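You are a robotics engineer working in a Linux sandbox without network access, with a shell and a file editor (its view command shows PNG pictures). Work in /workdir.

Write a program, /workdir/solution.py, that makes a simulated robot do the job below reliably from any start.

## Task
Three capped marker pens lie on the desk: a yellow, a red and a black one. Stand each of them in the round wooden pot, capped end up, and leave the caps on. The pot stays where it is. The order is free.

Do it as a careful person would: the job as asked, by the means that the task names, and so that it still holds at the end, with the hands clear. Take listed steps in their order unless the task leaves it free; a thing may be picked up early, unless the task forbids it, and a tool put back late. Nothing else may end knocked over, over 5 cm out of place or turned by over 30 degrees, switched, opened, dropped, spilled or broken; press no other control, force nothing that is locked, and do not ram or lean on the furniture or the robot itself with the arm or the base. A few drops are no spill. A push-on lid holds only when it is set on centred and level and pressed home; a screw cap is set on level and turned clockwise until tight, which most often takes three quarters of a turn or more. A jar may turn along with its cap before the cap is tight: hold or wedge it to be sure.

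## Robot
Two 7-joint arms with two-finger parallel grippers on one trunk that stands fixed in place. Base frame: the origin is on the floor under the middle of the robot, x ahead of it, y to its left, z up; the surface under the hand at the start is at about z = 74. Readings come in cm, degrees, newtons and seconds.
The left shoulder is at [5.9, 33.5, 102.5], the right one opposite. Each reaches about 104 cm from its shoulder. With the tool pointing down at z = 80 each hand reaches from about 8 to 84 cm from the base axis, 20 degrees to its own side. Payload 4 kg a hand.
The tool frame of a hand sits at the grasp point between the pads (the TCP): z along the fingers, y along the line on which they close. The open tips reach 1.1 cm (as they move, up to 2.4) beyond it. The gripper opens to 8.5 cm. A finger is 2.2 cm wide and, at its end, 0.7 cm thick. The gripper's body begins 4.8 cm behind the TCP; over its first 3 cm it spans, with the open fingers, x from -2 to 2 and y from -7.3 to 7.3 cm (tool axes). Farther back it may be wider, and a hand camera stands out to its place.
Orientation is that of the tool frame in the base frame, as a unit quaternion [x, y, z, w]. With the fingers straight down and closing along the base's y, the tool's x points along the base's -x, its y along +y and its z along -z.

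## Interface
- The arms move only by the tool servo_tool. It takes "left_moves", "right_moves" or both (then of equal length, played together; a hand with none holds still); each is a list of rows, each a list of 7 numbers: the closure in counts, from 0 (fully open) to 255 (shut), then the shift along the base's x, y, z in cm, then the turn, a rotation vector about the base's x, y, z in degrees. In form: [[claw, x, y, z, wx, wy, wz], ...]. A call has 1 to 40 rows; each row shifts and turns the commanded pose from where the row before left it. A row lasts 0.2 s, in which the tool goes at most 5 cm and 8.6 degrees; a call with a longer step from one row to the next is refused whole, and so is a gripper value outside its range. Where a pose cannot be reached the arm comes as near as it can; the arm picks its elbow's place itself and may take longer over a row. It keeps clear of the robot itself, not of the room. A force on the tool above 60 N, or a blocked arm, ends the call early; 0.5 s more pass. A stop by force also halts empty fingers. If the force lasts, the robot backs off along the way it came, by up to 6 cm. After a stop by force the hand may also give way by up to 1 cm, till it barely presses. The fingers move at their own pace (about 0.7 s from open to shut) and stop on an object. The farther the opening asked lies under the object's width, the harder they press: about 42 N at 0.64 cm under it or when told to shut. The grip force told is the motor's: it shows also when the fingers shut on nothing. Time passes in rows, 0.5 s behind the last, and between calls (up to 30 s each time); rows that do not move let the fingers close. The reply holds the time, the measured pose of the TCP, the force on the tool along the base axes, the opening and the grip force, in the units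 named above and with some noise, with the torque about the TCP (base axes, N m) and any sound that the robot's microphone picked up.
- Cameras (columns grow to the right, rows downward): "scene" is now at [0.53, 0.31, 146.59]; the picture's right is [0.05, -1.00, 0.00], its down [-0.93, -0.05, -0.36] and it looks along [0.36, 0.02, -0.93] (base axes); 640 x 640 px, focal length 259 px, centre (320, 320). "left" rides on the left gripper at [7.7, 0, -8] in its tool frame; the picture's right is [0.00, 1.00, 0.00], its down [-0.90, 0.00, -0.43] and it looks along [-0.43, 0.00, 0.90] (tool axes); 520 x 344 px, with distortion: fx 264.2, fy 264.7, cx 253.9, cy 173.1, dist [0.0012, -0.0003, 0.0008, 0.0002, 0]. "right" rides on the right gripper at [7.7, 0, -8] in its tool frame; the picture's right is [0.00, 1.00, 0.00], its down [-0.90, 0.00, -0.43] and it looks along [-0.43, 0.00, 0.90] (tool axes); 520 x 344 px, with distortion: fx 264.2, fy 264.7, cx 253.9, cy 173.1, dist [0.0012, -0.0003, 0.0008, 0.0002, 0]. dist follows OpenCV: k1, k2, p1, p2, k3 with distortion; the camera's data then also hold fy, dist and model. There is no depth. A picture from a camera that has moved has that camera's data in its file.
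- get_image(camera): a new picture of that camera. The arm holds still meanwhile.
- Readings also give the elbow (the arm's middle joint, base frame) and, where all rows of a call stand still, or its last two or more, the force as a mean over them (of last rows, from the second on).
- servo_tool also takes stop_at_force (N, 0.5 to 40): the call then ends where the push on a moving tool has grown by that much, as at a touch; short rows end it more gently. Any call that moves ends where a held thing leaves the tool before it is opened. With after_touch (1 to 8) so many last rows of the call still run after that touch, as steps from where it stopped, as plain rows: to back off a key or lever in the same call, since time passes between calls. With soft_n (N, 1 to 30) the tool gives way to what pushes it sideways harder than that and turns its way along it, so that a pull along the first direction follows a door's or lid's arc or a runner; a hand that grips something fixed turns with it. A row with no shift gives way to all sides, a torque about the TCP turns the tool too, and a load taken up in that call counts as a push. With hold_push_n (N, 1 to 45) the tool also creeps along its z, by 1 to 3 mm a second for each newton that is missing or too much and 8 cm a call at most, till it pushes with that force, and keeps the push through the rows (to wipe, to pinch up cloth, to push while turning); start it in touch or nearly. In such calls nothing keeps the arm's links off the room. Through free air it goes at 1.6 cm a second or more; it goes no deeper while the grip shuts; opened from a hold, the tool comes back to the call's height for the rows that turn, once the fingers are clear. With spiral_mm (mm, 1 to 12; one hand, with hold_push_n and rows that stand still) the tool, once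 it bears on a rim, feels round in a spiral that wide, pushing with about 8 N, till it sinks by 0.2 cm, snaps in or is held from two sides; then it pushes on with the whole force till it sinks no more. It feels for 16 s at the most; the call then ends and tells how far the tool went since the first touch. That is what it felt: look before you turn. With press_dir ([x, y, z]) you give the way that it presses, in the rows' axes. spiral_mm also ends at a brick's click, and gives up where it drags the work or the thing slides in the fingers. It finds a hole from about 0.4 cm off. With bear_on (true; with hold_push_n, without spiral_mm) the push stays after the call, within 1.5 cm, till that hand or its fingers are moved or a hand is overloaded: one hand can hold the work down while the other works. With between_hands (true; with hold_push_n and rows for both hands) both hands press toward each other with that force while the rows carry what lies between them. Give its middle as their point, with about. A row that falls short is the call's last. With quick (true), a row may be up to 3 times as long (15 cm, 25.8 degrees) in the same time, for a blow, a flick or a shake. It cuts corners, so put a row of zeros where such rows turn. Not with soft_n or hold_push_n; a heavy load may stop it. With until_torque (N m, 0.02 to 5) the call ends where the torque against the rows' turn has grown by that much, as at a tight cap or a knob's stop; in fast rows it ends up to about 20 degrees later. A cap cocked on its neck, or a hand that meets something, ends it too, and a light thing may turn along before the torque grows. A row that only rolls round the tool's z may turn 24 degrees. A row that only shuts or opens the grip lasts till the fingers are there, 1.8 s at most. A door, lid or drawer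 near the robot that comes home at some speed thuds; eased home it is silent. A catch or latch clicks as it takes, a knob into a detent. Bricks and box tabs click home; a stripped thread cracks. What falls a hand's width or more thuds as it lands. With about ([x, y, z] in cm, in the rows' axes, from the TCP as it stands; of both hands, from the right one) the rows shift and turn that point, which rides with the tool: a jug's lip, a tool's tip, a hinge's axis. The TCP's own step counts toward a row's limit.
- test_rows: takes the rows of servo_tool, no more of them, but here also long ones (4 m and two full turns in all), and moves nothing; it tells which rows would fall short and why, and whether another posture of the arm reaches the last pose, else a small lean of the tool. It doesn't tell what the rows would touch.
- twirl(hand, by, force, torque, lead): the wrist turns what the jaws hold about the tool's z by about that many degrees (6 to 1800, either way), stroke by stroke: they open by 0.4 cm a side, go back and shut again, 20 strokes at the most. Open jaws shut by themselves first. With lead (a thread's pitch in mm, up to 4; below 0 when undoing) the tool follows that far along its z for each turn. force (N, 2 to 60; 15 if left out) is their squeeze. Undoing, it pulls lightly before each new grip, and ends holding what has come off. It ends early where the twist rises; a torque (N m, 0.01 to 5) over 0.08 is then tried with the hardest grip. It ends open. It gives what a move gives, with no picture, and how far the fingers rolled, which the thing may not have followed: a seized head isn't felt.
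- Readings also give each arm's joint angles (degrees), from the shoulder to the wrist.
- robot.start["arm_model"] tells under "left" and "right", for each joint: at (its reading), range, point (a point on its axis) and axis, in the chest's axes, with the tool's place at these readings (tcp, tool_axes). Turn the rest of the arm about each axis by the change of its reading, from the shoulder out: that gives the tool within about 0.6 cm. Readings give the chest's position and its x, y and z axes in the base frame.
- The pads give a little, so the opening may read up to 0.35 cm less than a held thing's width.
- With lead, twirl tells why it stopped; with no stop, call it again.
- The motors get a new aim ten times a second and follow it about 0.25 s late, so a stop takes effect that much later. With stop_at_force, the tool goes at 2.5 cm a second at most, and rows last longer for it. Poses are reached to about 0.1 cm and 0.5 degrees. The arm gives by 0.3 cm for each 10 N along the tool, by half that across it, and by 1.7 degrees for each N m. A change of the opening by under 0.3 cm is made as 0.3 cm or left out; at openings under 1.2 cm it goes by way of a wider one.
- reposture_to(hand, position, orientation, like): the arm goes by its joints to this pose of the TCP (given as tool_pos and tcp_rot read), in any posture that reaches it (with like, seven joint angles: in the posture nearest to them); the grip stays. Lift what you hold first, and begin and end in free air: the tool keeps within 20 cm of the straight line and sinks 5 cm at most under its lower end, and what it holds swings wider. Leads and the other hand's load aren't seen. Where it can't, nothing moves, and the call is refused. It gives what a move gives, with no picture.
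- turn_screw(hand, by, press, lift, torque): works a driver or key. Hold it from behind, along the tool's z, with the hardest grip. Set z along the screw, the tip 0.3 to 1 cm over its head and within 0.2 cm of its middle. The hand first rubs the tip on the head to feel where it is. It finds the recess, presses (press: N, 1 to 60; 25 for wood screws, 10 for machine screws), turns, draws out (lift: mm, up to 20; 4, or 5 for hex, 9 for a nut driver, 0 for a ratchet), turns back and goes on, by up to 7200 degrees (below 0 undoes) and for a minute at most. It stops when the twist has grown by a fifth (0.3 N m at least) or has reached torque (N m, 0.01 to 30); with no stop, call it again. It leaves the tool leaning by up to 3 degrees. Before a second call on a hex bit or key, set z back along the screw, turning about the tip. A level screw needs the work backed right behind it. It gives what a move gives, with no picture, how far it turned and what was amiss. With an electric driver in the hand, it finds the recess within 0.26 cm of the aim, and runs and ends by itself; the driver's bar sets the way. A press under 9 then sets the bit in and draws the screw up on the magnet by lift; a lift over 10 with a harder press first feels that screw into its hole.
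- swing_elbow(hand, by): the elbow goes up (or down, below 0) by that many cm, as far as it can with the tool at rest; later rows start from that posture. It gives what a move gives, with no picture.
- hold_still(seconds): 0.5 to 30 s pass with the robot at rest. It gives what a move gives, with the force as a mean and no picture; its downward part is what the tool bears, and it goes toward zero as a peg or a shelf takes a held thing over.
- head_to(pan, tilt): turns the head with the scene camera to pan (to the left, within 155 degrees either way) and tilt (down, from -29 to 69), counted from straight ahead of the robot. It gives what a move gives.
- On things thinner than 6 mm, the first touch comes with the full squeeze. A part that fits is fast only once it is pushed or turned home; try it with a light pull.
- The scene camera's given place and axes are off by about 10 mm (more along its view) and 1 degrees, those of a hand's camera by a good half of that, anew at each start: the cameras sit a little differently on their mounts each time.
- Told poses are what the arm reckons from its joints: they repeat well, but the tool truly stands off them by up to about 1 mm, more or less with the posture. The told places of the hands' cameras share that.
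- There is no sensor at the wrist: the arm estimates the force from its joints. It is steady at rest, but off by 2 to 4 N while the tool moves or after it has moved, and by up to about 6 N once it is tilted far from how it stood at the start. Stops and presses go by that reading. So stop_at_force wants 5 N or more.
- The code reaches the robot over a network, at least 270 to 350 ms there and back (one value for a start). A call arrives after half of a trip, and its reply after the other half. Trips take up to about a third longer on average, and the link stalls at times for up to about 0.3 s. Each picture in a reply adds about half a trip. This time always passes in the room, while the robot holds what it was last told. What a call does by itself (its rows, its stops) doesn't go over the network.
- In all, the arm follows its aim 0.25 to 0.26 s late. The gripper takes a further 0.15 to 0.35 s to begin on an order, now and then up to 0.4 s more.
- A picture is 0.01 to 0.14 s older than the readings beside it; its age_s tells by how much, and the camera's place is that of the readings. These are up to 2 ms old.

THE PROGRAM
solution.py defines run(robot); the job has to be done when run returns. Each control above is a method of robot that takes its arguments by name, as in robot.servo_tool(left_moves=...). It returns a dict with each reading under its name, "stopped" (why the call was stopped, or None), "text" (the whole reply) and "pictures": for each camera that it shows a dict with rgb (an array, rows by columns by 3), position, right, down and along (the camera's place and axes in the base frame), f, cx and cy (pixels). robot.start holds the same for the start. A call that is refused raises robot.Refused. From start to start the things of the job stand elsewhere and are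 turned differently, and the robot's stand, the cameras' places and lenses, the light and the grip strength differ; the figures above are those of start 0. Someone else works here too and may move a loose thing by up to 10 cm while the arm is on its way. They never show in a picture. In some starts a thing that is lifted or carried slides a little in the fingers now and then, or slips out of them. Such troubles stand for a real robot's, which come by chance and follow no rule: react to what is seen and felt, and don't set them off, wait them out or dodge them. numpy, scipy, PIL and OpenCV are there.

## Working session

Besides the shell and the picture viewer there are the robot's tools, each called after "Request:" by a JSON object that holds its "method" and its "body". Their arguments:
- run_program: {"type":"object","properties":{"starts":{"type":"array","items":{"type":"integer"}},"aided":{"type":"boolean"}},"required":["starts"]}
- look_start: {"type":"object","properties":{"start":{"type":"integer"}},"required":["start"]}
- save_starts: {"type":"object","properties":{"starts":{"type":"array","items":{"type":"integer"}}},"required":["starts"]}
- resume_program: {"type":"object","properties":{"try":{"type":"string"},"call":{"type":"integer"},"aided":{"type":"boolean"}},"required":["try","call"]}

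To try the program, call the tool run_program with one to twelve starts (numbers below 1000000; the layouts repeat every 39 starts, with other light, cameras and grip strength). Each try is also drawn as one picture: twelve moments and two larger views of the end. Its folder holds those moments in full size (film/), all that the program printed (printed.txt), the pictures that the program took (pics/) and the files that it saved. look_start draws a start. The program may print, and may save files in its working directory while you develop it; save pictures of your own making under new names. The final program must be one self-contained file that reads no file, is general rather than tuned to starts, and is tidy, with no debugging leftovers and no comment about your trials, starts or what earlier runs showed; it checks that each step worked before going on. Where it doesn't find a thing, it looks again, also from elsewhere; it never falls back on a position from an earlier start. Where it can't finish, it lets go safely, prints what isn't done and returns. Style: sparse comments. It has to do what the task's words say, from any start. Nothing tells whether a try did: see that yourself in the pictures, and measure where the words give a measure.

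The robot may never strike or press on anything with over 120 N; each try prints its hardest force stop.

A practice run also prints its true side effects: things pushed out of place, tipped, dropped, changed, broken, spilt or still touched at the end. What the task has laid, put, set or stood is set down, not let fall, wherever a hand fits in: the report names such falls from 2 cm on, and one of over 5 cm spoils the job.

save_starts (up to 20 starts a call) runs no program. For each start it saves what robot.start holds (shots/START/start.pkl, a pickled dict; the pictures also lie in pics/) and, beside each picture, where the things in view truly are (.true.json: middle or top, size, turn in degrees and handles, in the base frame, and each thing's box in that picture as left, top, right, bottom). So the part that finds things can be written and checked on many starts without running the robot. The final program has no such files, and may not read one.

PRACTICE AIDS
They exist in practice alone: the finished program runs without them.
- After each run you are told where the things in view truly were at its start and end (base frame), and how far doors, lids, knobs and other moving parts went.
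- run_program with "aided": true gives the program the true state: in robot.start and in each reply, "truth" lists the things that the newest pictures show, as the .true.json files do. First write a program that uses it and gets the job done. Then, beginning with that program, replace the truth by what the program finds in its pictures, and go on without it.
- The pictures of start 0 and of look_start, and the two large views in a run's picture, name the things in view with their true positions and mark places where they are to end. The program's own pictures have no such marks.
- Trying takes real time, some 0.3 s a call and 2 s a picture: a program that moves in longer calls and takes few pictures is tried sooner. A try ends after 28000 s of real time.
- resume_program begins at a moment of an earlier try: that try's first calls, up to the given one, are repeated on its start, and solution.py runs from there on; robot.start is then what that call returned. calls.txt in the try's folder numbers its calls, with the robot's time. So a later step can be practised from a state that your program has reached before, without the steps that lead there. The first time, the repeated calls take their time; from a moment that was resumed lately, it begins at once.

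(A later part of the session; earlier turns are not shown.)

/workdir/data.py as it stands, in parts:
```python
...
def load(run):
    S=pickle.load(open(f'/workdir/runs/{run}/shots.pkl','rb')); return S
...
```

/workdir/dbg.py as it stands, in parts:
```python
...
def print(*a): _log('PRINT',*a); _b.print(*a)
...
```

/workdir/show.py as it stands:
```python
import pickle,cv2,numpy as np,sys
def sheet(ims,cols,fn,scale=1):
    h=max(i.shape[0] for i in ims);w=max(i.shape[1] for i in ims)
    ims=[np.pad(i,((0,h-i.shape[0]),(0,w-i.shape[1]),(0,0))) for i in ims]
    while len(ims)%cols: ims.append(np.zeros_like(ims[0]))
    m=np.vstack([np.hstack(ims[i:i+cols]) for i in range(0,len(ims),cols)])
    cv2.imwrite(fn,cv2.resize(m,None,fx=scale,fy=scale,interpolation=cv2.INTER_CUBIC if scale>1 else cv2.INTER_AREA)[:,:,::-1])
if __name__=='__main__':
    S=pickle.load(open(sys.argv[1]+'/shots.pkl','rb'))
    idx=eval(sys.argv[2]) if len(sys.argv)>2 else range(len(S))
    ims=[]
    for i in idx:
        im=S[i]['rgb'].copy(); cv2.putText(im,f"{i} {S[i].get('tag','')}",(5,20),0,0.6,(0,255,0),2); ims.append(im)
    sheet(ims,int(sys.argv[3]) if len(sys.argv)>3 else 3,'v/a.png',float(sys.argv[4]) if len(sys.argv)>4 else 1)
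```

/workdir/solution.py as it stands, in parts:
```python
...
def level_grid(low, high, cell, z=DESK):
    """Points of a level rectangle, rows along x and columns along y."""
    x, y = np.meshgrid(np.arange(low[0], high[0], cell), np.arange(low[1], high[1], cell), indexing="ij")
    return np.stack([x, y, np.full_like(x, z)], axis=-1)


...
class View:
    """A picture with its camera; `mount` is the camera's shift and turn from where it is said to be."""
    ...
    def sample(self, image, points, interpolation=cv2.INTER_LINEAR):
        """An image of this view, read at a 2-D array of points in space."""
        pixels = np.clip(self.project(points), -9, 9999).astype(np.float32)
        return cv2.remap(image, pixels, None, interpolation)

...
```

```bash
cd /workdir && sed -n 1230,1500p solution.py | cut -c1-160
```

```text
        self.world.pot = spot_pot(views) if pot is None else pot
        if self.world.pot is None:
            raise Lost("the pot is not in sight")
        self.world.add_map(*map_clutter(views, self.world.pot))
        self.survey, self.scene, self.pot_looked_into = views, views[-1], False

    def follow_pot(self):
        """Take a new overview; if the pot is no longer where it was, find it again."""
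        world, before, self.scene = self.world, self.scene, self.eyes.overview()
        if not pot_unmoved(before, self.scene, world.pot):
            pot = spot_pot([self.scene])
            if pot is None:
                raise Lost("the pot is not in sight")
            if np.linalg.norm(pot - world.pot) > 0.7:
                world.potted = {pen.colour: pen.from_frame(pot - world.pot, np.eye(3)) for pen in world.potted.values()}
                world.pot, self.pot_looked_into = pot, False

    def look_into_pot(self):
        """See where exactly the pot is and which pens stand in it; if one is missing, look from more sides."""
        world = self.world
        views = [self.eyes.look_at(world.pot, 34)]
        pot = fit_pot(views, world.pot)
        if pot is None:
            raise Lost("the pot is not where it was seen")
        world.pot = pot
        wanted, found = sorted(world.over_pot), {}
        for bearings in ((-30, 0, 30), (60, 90), (-60, -90)):
            if len(found) < len(wanted):
                with suppress(NoWay):
                    views.append(self.eyes.look_at(pot + UP * 12, 24, 55, bearings))
                    found = {colour: pen for colour in wanted if (pen := spot_potted(views, colour, pot))}
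        world.potted, self.pot_looked_into = found, True

    def look_for(self, guess, reach=16):
        """The pen as a close view shows it near a guess, from straight above it; None if it is not there."""
        pen = measure_pen(self.eyes.compared(self.eyes.look_at(guess.middle, 24)), guess, self.world, reach)
        if pen and pen.away(guess) > 4:
            return self.look_for(pen, reach=4)
        return pen

    def find_lying(self, colour):
        known, scene = self.world.lying.pop(colour, None), [self.eyes.compared(self.scene)]
        if known and known.cap_seen:
            pen, score = settle(scene, known, self.world.pot)
            if score > 0.35 and pen.apart(known) < 0.9:
                return known
        sources = [scene, [self.eyes.compared(view) for view in self.survey]] if self.survey else [scene]
        guesses = [pen for views in sources for score, pen in spot_pens(views, colour, self.world)[:2] if score > 0.2]
        if known:
            guesses = [guess.pointing_like(known) for guess in guesses[:1] + [known] + guesses[1:]]
        for i, guess in enumerate(guesses):
            if all(guess.away(earlier) > 4 for earlier in guesses[:i]):
                with suppress(NoWay):
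                    if pen := self.look_for(guess):
                        return pen
        return None

    def search_desk(self):
        world = self.world
        for colour in COLOURS:
            if colour not in world.potted and (pen := self.find_lying(colour)):
                world.lying[colour] = pen
                world.over_pot.discard(colour)
        if self.survey and not self.eyes.backdrops and len(world.lying) == len(COLOURS):
            self.eyes.learn_desk(self.survey)

    def take_stock(self):
        """Find out where the pot and each pen are now."""
        world = self.world
        if self.scene:
            self.follow_pot()
        else:
            self.map_desk()
        self.search_desk()
        if not self.pot_looked_into:
            expected = set(world.potted)
            self.look_into_pot()
            if gone := expected - set(world.potted):
                raise Trouble(f"the {min(gone)} pen is not seen in the pot")
        if len(world.lying) + len(world.potted) < len(COLOURS) and not self.survey:
            raise Lost("a pen is not in sight")

    def advance(self):
        """Stand the pen that is easiest to take, or else shift one to where it can be taken."""
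        world = self.world
        standing = {colour: stand_costs(world, self.arms, colour) for colour in world.lying}
        plans = [(grip.cost + (0 if pen.cap_seen else 2), grip, pen, None) for pen in world.lying.values()
                 for grip in plan_cap_grips(world, pen, standing[pen.colour])[:1]]
        if min((plan[0] for plan in plans), default=np.inf) > 8:
            for pen in world.lying.values():
                cost, grip, place = plan_shift(world, pen, self.arms, standing[pen.colour])
                plans.append((cost + 3, grip, pen, place))
        cost, grip, pen, place = min(plans, key=lambda plan: plan[0], default=(np.inf, None, None, None))
        if not np.isfinite(cost):
            raise Lost("no pen is in sight and in reach")
        world.failures[grip.key(pen)] += 1
        self.survey, self.surveys = [], 0
        seen = self.pick(grip, pen, leeway=2.5 if place else 1.2)
        if place:
            self.lay(grip, place)
        elif self.misses_cap(grip.arm, pen.cap_seen or seen.cap_seen):
            self.lay(grip, seen)
            world.doubt(seen.reversed())
        else:
            self.stand(grip.arm)
        world.failures[grip.key(pen)] -= 1

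    def check_pot(self):
        """A new view by the head's camera, or None if it shows that the pot has been moved."""
        view = self.eyes.view("scene")
        return view if pot_unmoved(self.scene, view, self.world.pot) else None

    def pick(self, grip, pen, leeway):
        world, arm = self.world, grip.arm
        self.eyes.ready(arm)
        arm.fingers(grip.gap)
        pos, rot = grip.pose(pen, world)
        arm.travel(pos + UP * HIGH_HOVER, rot)
        if not self.check_pot():
            raise Trouble("the pot has been moved")
        arm.travel(pos + UP * HOVER, rot)
        seen = measure_pen(self.eyes.compared(self.eyes.view(arm.side)), pen, world, reach=12)
        world.doubt(seen or pen)
        if seen is None or seen.apart(pen) > leeway:
            raise Trouble(f"the {pen.colour} pen is not where it was")
        pos, rot = grip.pose(seen, world)
        arm.glide(pos + UP * 3, rot)
        if arm.lower(pos + UP, rot, 0.5, 10) or (arm.lower(pos, rot, 0.25, 8) and arm.pose[0][2] > pos[2] + 0.55):
            raise Trouble(f"the fingers met something at the {pen.colour} pen")
        arm.fingers(0.0)
        if not arm.holding:
            raise Trouble(f"the fingers missed the {pen.colour} pen")
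        del world.lying[pen.colour]
        arm.held, self.taken = seen.in_frame(*arm.pose), (grip, seen)
        arm.glide(arm.pose[0] + UP * 1.5)
        return seen

    def misses_cap(self, arm, cap_seen):
        """Whether the fingers are too close together to be on the cap; a cap that was seen is doubted only once."""
        colour = arm.held.colour
        if arm.reading("finger_gap") >= CAP_GAP or self.world.failures[colour] >= (1 if cap_seen else 4):
            return False
        print(f"the {colour} pen feels thinner than its cap; laying it down again")
        self.world.failures[colour] += 1
        return True

    def lay(self, grip, place):
        arm = grip.arm
        pos, rot = grip.pose(place, self.world)
        if not arm.reaches(arm.line(pos + UP * 1.5, rot)):
            arm.rise(arm.pose[0][2] + 2)
            arm.travel(pos + UP * 3, rot)
        arm.glide(pos + UP * 1.5, rot)
        arm.lower(pos, rot, 0.25, 6, expected=pos[2] + 0.4)
        self.world.doubt(arm.release(APPROACH_GAP))
        arm.glide(pos + UP * HOVER)

    def stand(self, arm):
        gripped = arm.held
        for _ in range(3):
            stand = self.bring_over_pot(arm, gripped)
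            if stand is None:
                arm.rise(POT_TOP + 21)
                self.follow_pot()
            elif self.put_in(arm, stand):
                return
        raise Trouble(f"the {arm.held.colour} pen does not go into the pot")

    def bring_over_pot(self, arm, gripped):
        """Turn the pen upright and hold it over the pot; None if the pot turns out to have been moved."""
        world = self.world
        stand = self.turn_upright(arm)
        scene = self.check_pot()
        if not scene:
            return None
        held = spot_held(self.eyes.view(arm.side), scene, gripped, *arm.pose, world.pot)
        if held is not arm.held:
            arm.held = held
            stand = min(plan_stands(world, arm, held), default=stand,
                        key=lambda other: other.cost + ((other.toward - stand.toward) / 40) ** 2)
        pos, rot = stand.pose(arm.held, world.pot)
        above = pos + UP * entry_height(world)
        if not (arm.must_unwind(above, rot) and arm.lift_across(above, rot, onward=pos - UP * 1.5)):
            arm.travel(above, rot)
        return stand if self.check_pot() else None

    def turn_upright(self, arm):
        for stand in plan_stands(self.world, arm, arm.held):
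            if way := plan_turn(self.world, arm, stand):
                start, ends = way
                arm.glide(start)
                arm.travel_to_any(ends)
                return stand
        raise Trouble(f"the {arm.side} hand has no room to stand the pen")

    def put_in(self, arm, stand):
        """Lower the pen until it rests on the pot's floor and let go; if it meets anything else, draw it out."""
        pos, rot = stand.pose(arm.held, self.world.pot)
        above = pos + UP * entry_height(self.world)
        self.pot_looked_into = False
        arm.glide(above, rot)
        blocked = arm.lower(pos + UP * 2.2, rot, 0.5, 7)
        if blocked or not arm.lower(pos - UP * 1.3, rot, 0.15, 5, expected=pos[2] + 0.4):
            self.world.failures[arm.held.colour, stand.toward, stand.side] += 1
            arm.glide(above, rot)
            return False
        self.world.put(arm.release(RELEASE_GAP))
        arm.glide(arm.pose[0] - rot[:, 2] * 4 + UP * 2, step=1.0)
        arm.glide(arm.pose[0] + UP * 5)
        return True

    def put_back(self, arm):
        """Lay the held pen on a clear part of the desk; with no way there, set it down under the hand."""
        grip, pen = self.taken
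        places = [place for _, place in clear_places(self.world, pen, arm)[:200]
                  if np.isfinite(grip_cost(self.world, grip, place, 1.0))]
        for place in places[:3] + [pen]:
            pos, rot = grip.pose(place, self.world)
            with suppress(NoWay):
                arm.travel(pos + UP * 3, rot)
                self.lay(grip, place)
                return
        pos, rot = arm.pose
        arm.lower(np.r_[pos[:2], DESK], rot, 0.5, 6)
        self.world.lose(arm.release(NARROW_GAP))

    def recover(self):
        """Leave both hands empty and above the things on the desk."""
        self.pot_looked_into = False
        for arm in self.arms:
            if arm.held is not None:
                arm.rise(arm.pose[0][2] + 2)
                self.put_back(arm)
            arm.fingers(max(arm.gap_asked, NARROW_GAP))
            arm.rise(POT_TOP + 10)

    def finish(self):
        """Work until all pens are seen standing in the pot, or the tries are used up."""
        troubled = False
        for _ in range(40):
            try:
                if troubled:
                    self.recover()
                self.take_stock()
                if len(self.world.potted) == len(COLOURS):
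                    break
                self.advance()
                troubled = False
            except Trouble as trouble:
                print(f"{trouble}; looking again")
                troubled = True
                if isinstance(trouble, Lost):
                    self.scene = None
                    if self.surveys > 2:
                        break


def run(robot):
    job = Job(robot)
    job.finish()
    try:
        job.recover()
        for arm in job.arms:
            arm.park()
    except Trouble as trouble:
        print(f"the hands could not be parked: {trouble}")
    missing = [colour for colour in COLOURS if colour not in job.world.potted]
    for colour in missing:
        print(f"not done: the {colour} pen is not seen standing in the pot")
    if not missing:
        print("all three pens stand in the pot")
```

View /workdir/v/a.png

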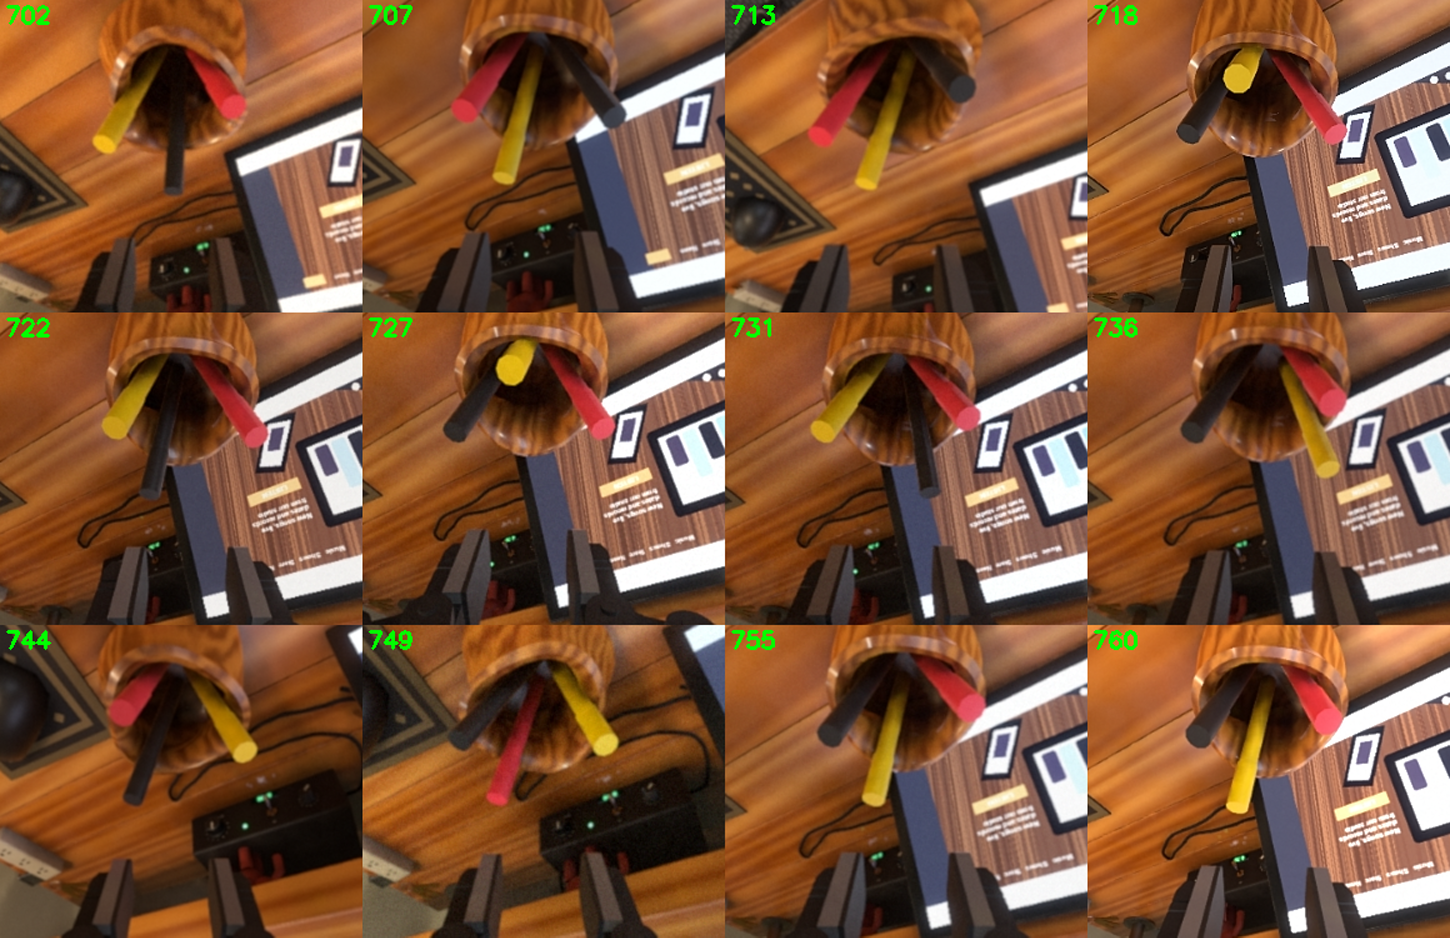

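```bash
cd /workdir && ls runs/028_start707 && head -5 runs/028_start707/calls.txt | cut -c1-200 && cat ends.py
```

```text
calls.txt
film
film.png
pics
printed.txt
solution.py
1 4.7 s reposture_to
2 7.9 s reposture_to
3 8.3 s get_image
4 16.7 s reposture_to
5 17.0 s get_image
import glob,sys,cv2,numpy as np
from show import sheet
ims=[]
for r in sorted(glob.glob(f'runs/{sys.argv[1]}*')):
    f=sorted(x for x in glob.glob(r+'/pics/*.png') if 'scene' not in x)[-1]
    im=cv2.imread(f)[:,:,::-1][20:270,110:400].copy(); cv2.putText(im,r[-3:],(4,18),0,0.6,(0,255,0),2); ims.append(im)
sheet(ims,4,'v/a.png',1.25)
```

```bash
cd /workdir && python3 - <<'E'
import glob,cv2,numpy as np
rows=[]
for s in (736,760):
    fs=sorted(x for x in glob.glob(f'runs/028_start{s}/pics/*.png') if 'scene' not in x)[-2:]
    row=[]
    for f in fs:
        im=cv2.imread(f)[30:230,150:370].astype(np.float32)
        im=(255*(im/255)**0.6).astype(np.uint8)
        im=cv2.resize(im,None,fx=3,fy=3,interpolation=cv2.INTER_CUBIC); cv2.putText(im,str(s),(4,22),0,0.8,(0,255,0),2); row.append(im)
    rows.append(np.hstack(row))
cv2.imwrite('v/b.png',np.vstack(rows))
E
ls runs/028_start736/film
```

```text
00_0s.png
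01_28s.png
02_50s.png
03_82s.png
04_103s.png
05_119s.png
06_171s.png
07_194s.png
08_224s.png
09_277s.png
10_314s.png
11_369s.png
```

View /workdir/v/b.png

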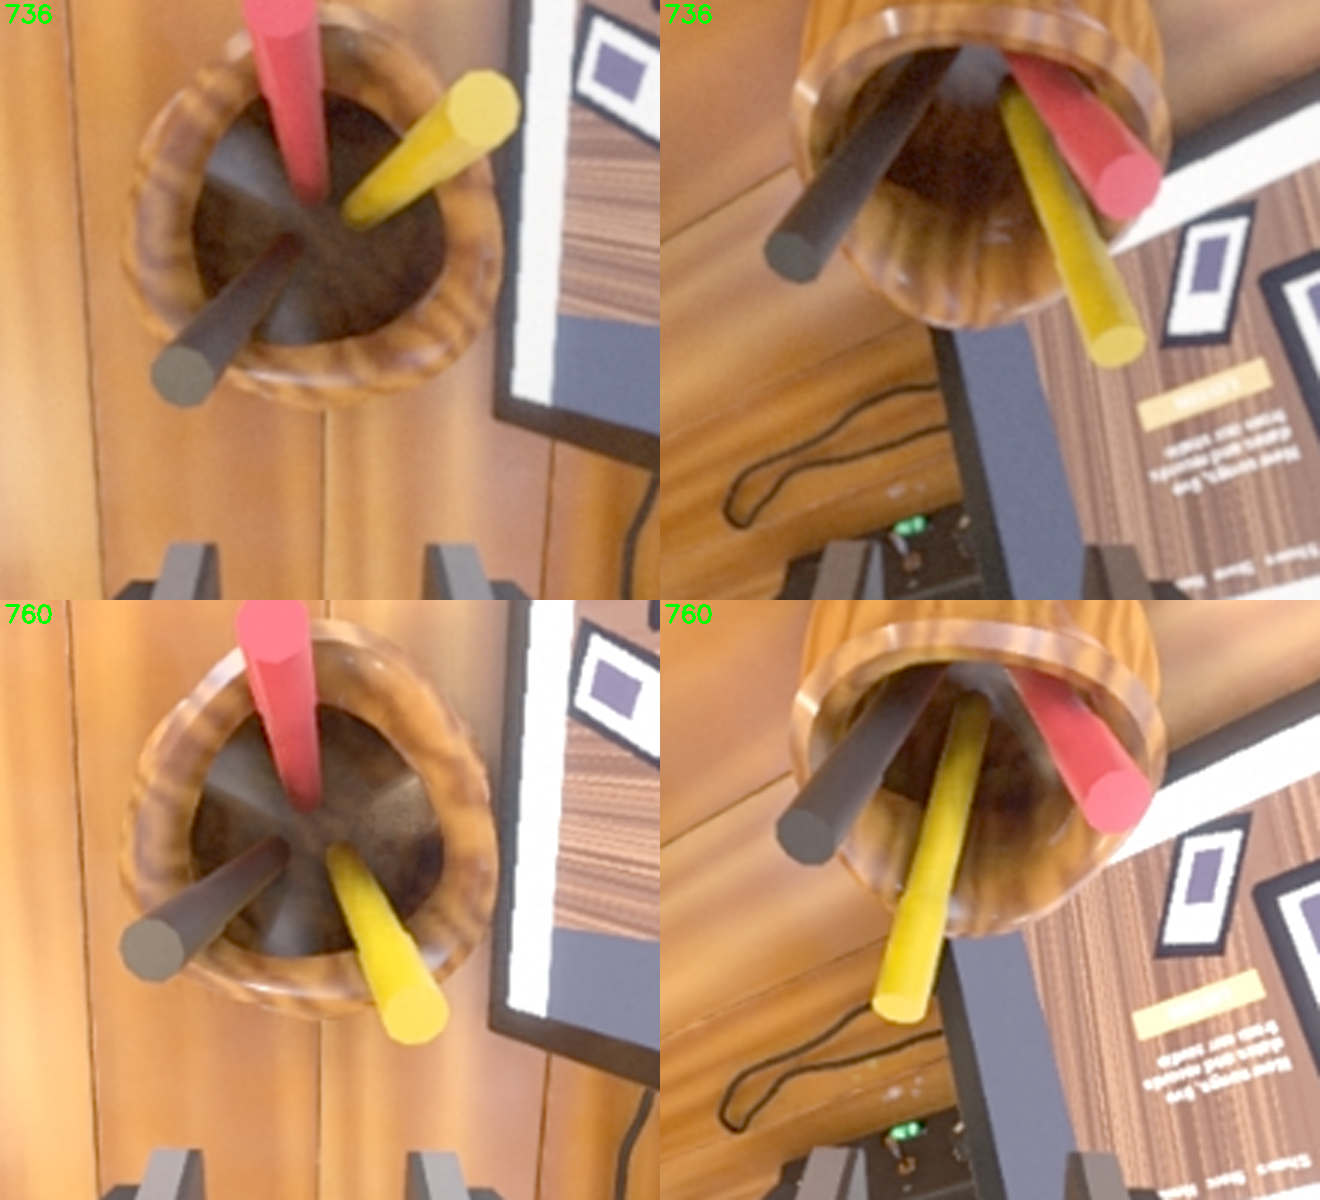

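View /workdir/runs/028_start760/film.png

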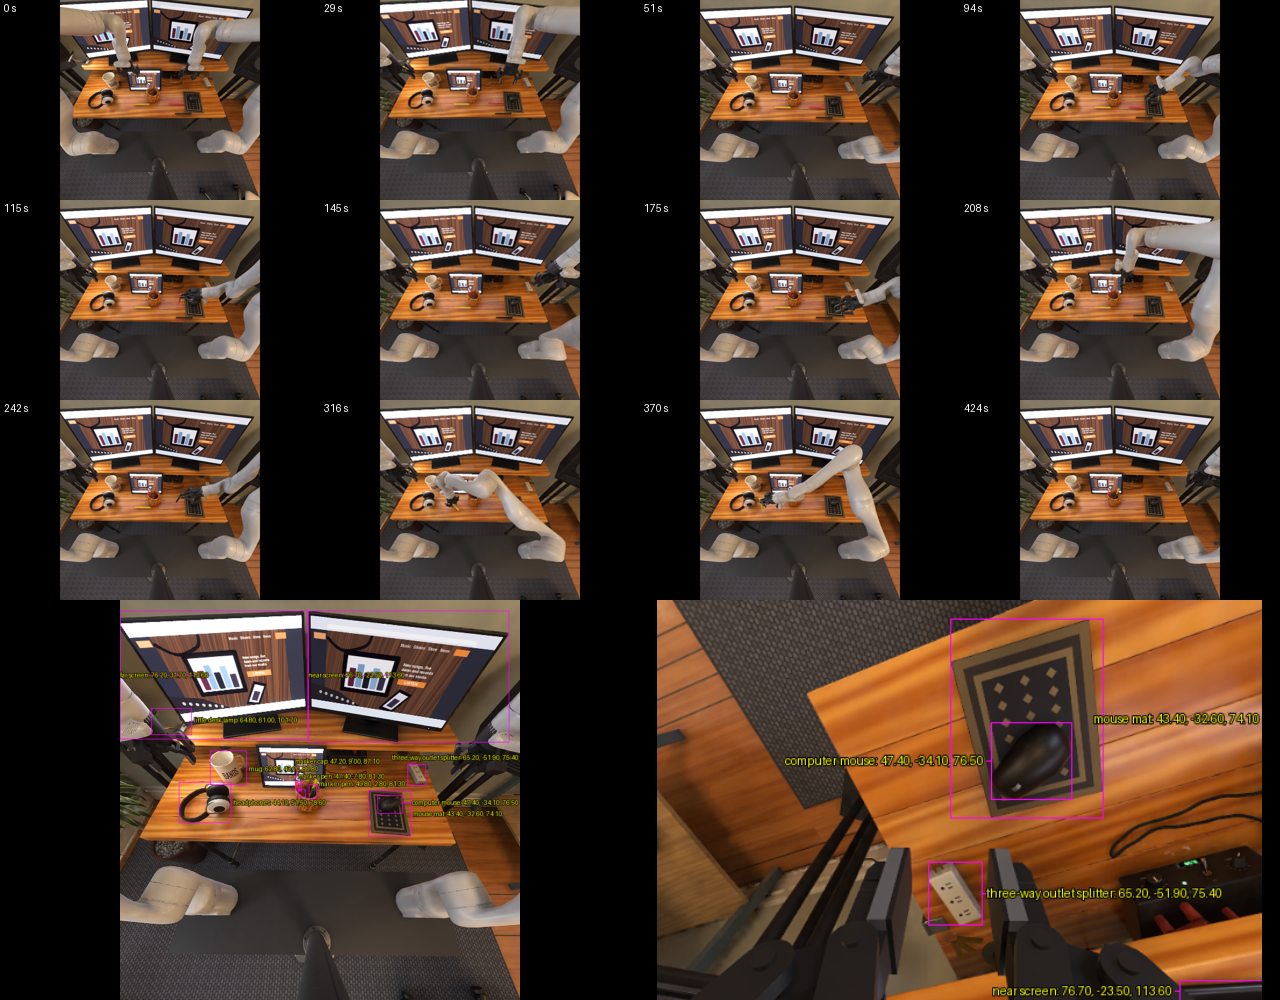

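```bash
cd /workdir && python3 - <<'E'
import glob,cv2,json,numpy as np
import solution as S
pots={736:(48,5),760:(48,5),755:(48,10),722:(48,10),727:(48,5),731:(43,5)}
tiles=[]
for s,p in pots.items():
    f=sorted(x for x in glob.glob(f'runs/028_start{s}/pics/*.png') if 'scene' not in x)[-2]
    d=json.load(open(f[:-4]+'.json')); d['rgb']=cv2.imread(f)[:,:,::-1]
    v=S.View(d,'right')
    g=S.level_grid((p[0]-6.5,p[1]-5.5),(p[0]+0.5,p[1]+1.5),0.0175,89.0)
    im=v.sample(v.rgb,g,cv2.INTER_CUBIC).astype(np.float32)
    im=(255*(im/255)**0.55).astype(np.uint8)[:,:,::-1].copy()
    grey=cv2.GaussianBlur(cv2.cvtColor(im,cv2.COLOR_BGR2GRAY).astype(np.float32),(0,0),2)
    warm=cv2.GaussianBlur(im[...,2].astype(np.float32),(0,0),2)
    best=(-1,)
    a=np.radians(np.arange(0,360,6))
    for r in np.arange(32,56,1.0):
        k=np.zeros((131,131),np.float32)
        for t in a:
            k[int(round(65+(r+3)*np.sin(t))),int(round(65+(r+3)*np.cos(t)))]+=1
            k[int(round(65+(r-3)*np.sin(t))),int(round(65+(r-3)*np.cos(t)))]-=1
        sc=cv2.filter2D(warm,-1,k)
        i=np.unravel_index(sc.argmax(),sc.shape)
        if sc.max()>best[0]: best=(sc.max(),r,i)
    print(s,'end face diameter %.2f cm'%(2*best[1]*0.0175))
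    cv2.circle(im,(int(best[2][1]),int(best[2][0])),int(best[1]),(0,255,0),1)
    cv2.putText(im,str(s),(4,22),0,0.8,(0,255,0),2); tiles.append(im[:400,:400])
cv2.imwrite('v/b.png',np.vstack([np.hstack(tiles[:3]),np.hstack(tiles[3:])]))
E
```

```text
736 end face diameter 1.68 cm
760 end face diameter 1.68 cm
755 end face diameter 1.68 cm
722 end face diameter 1.12 cm
727 end face diameter 1.58 cm
731 end face diameter 1.12 cm
```

View /workdir/v/b.png

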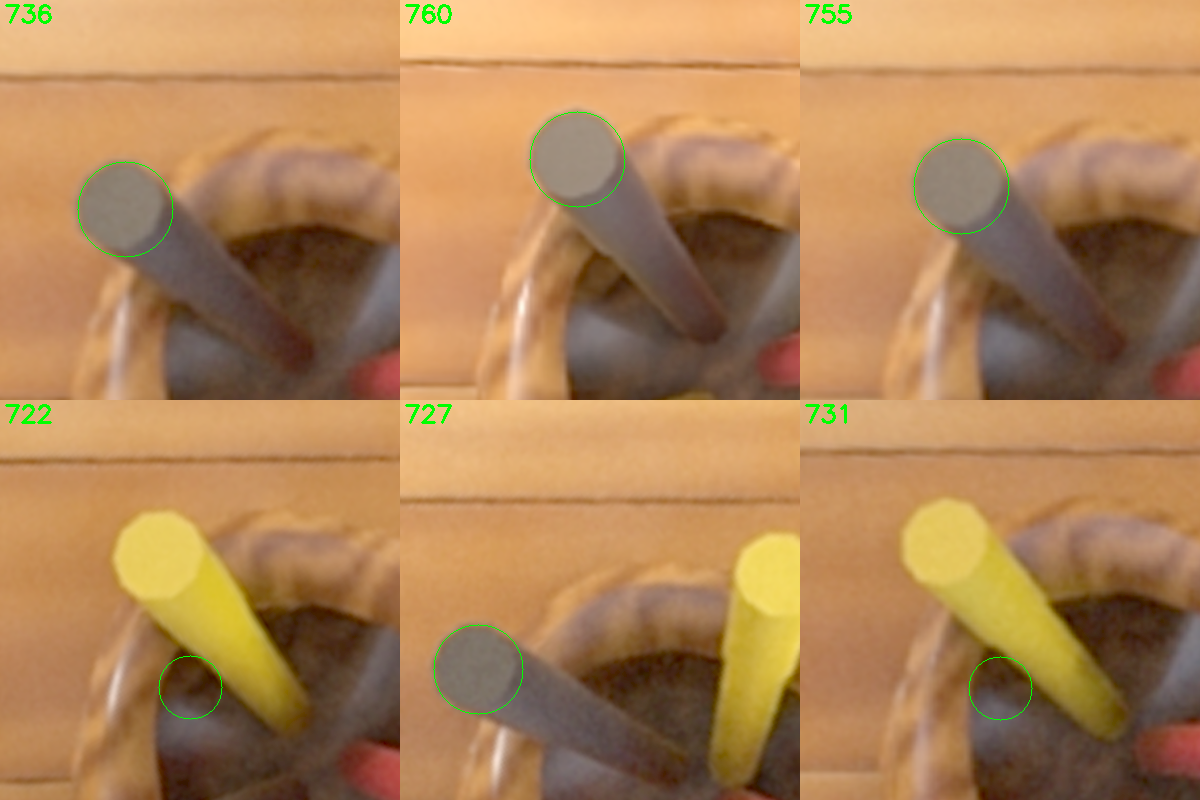

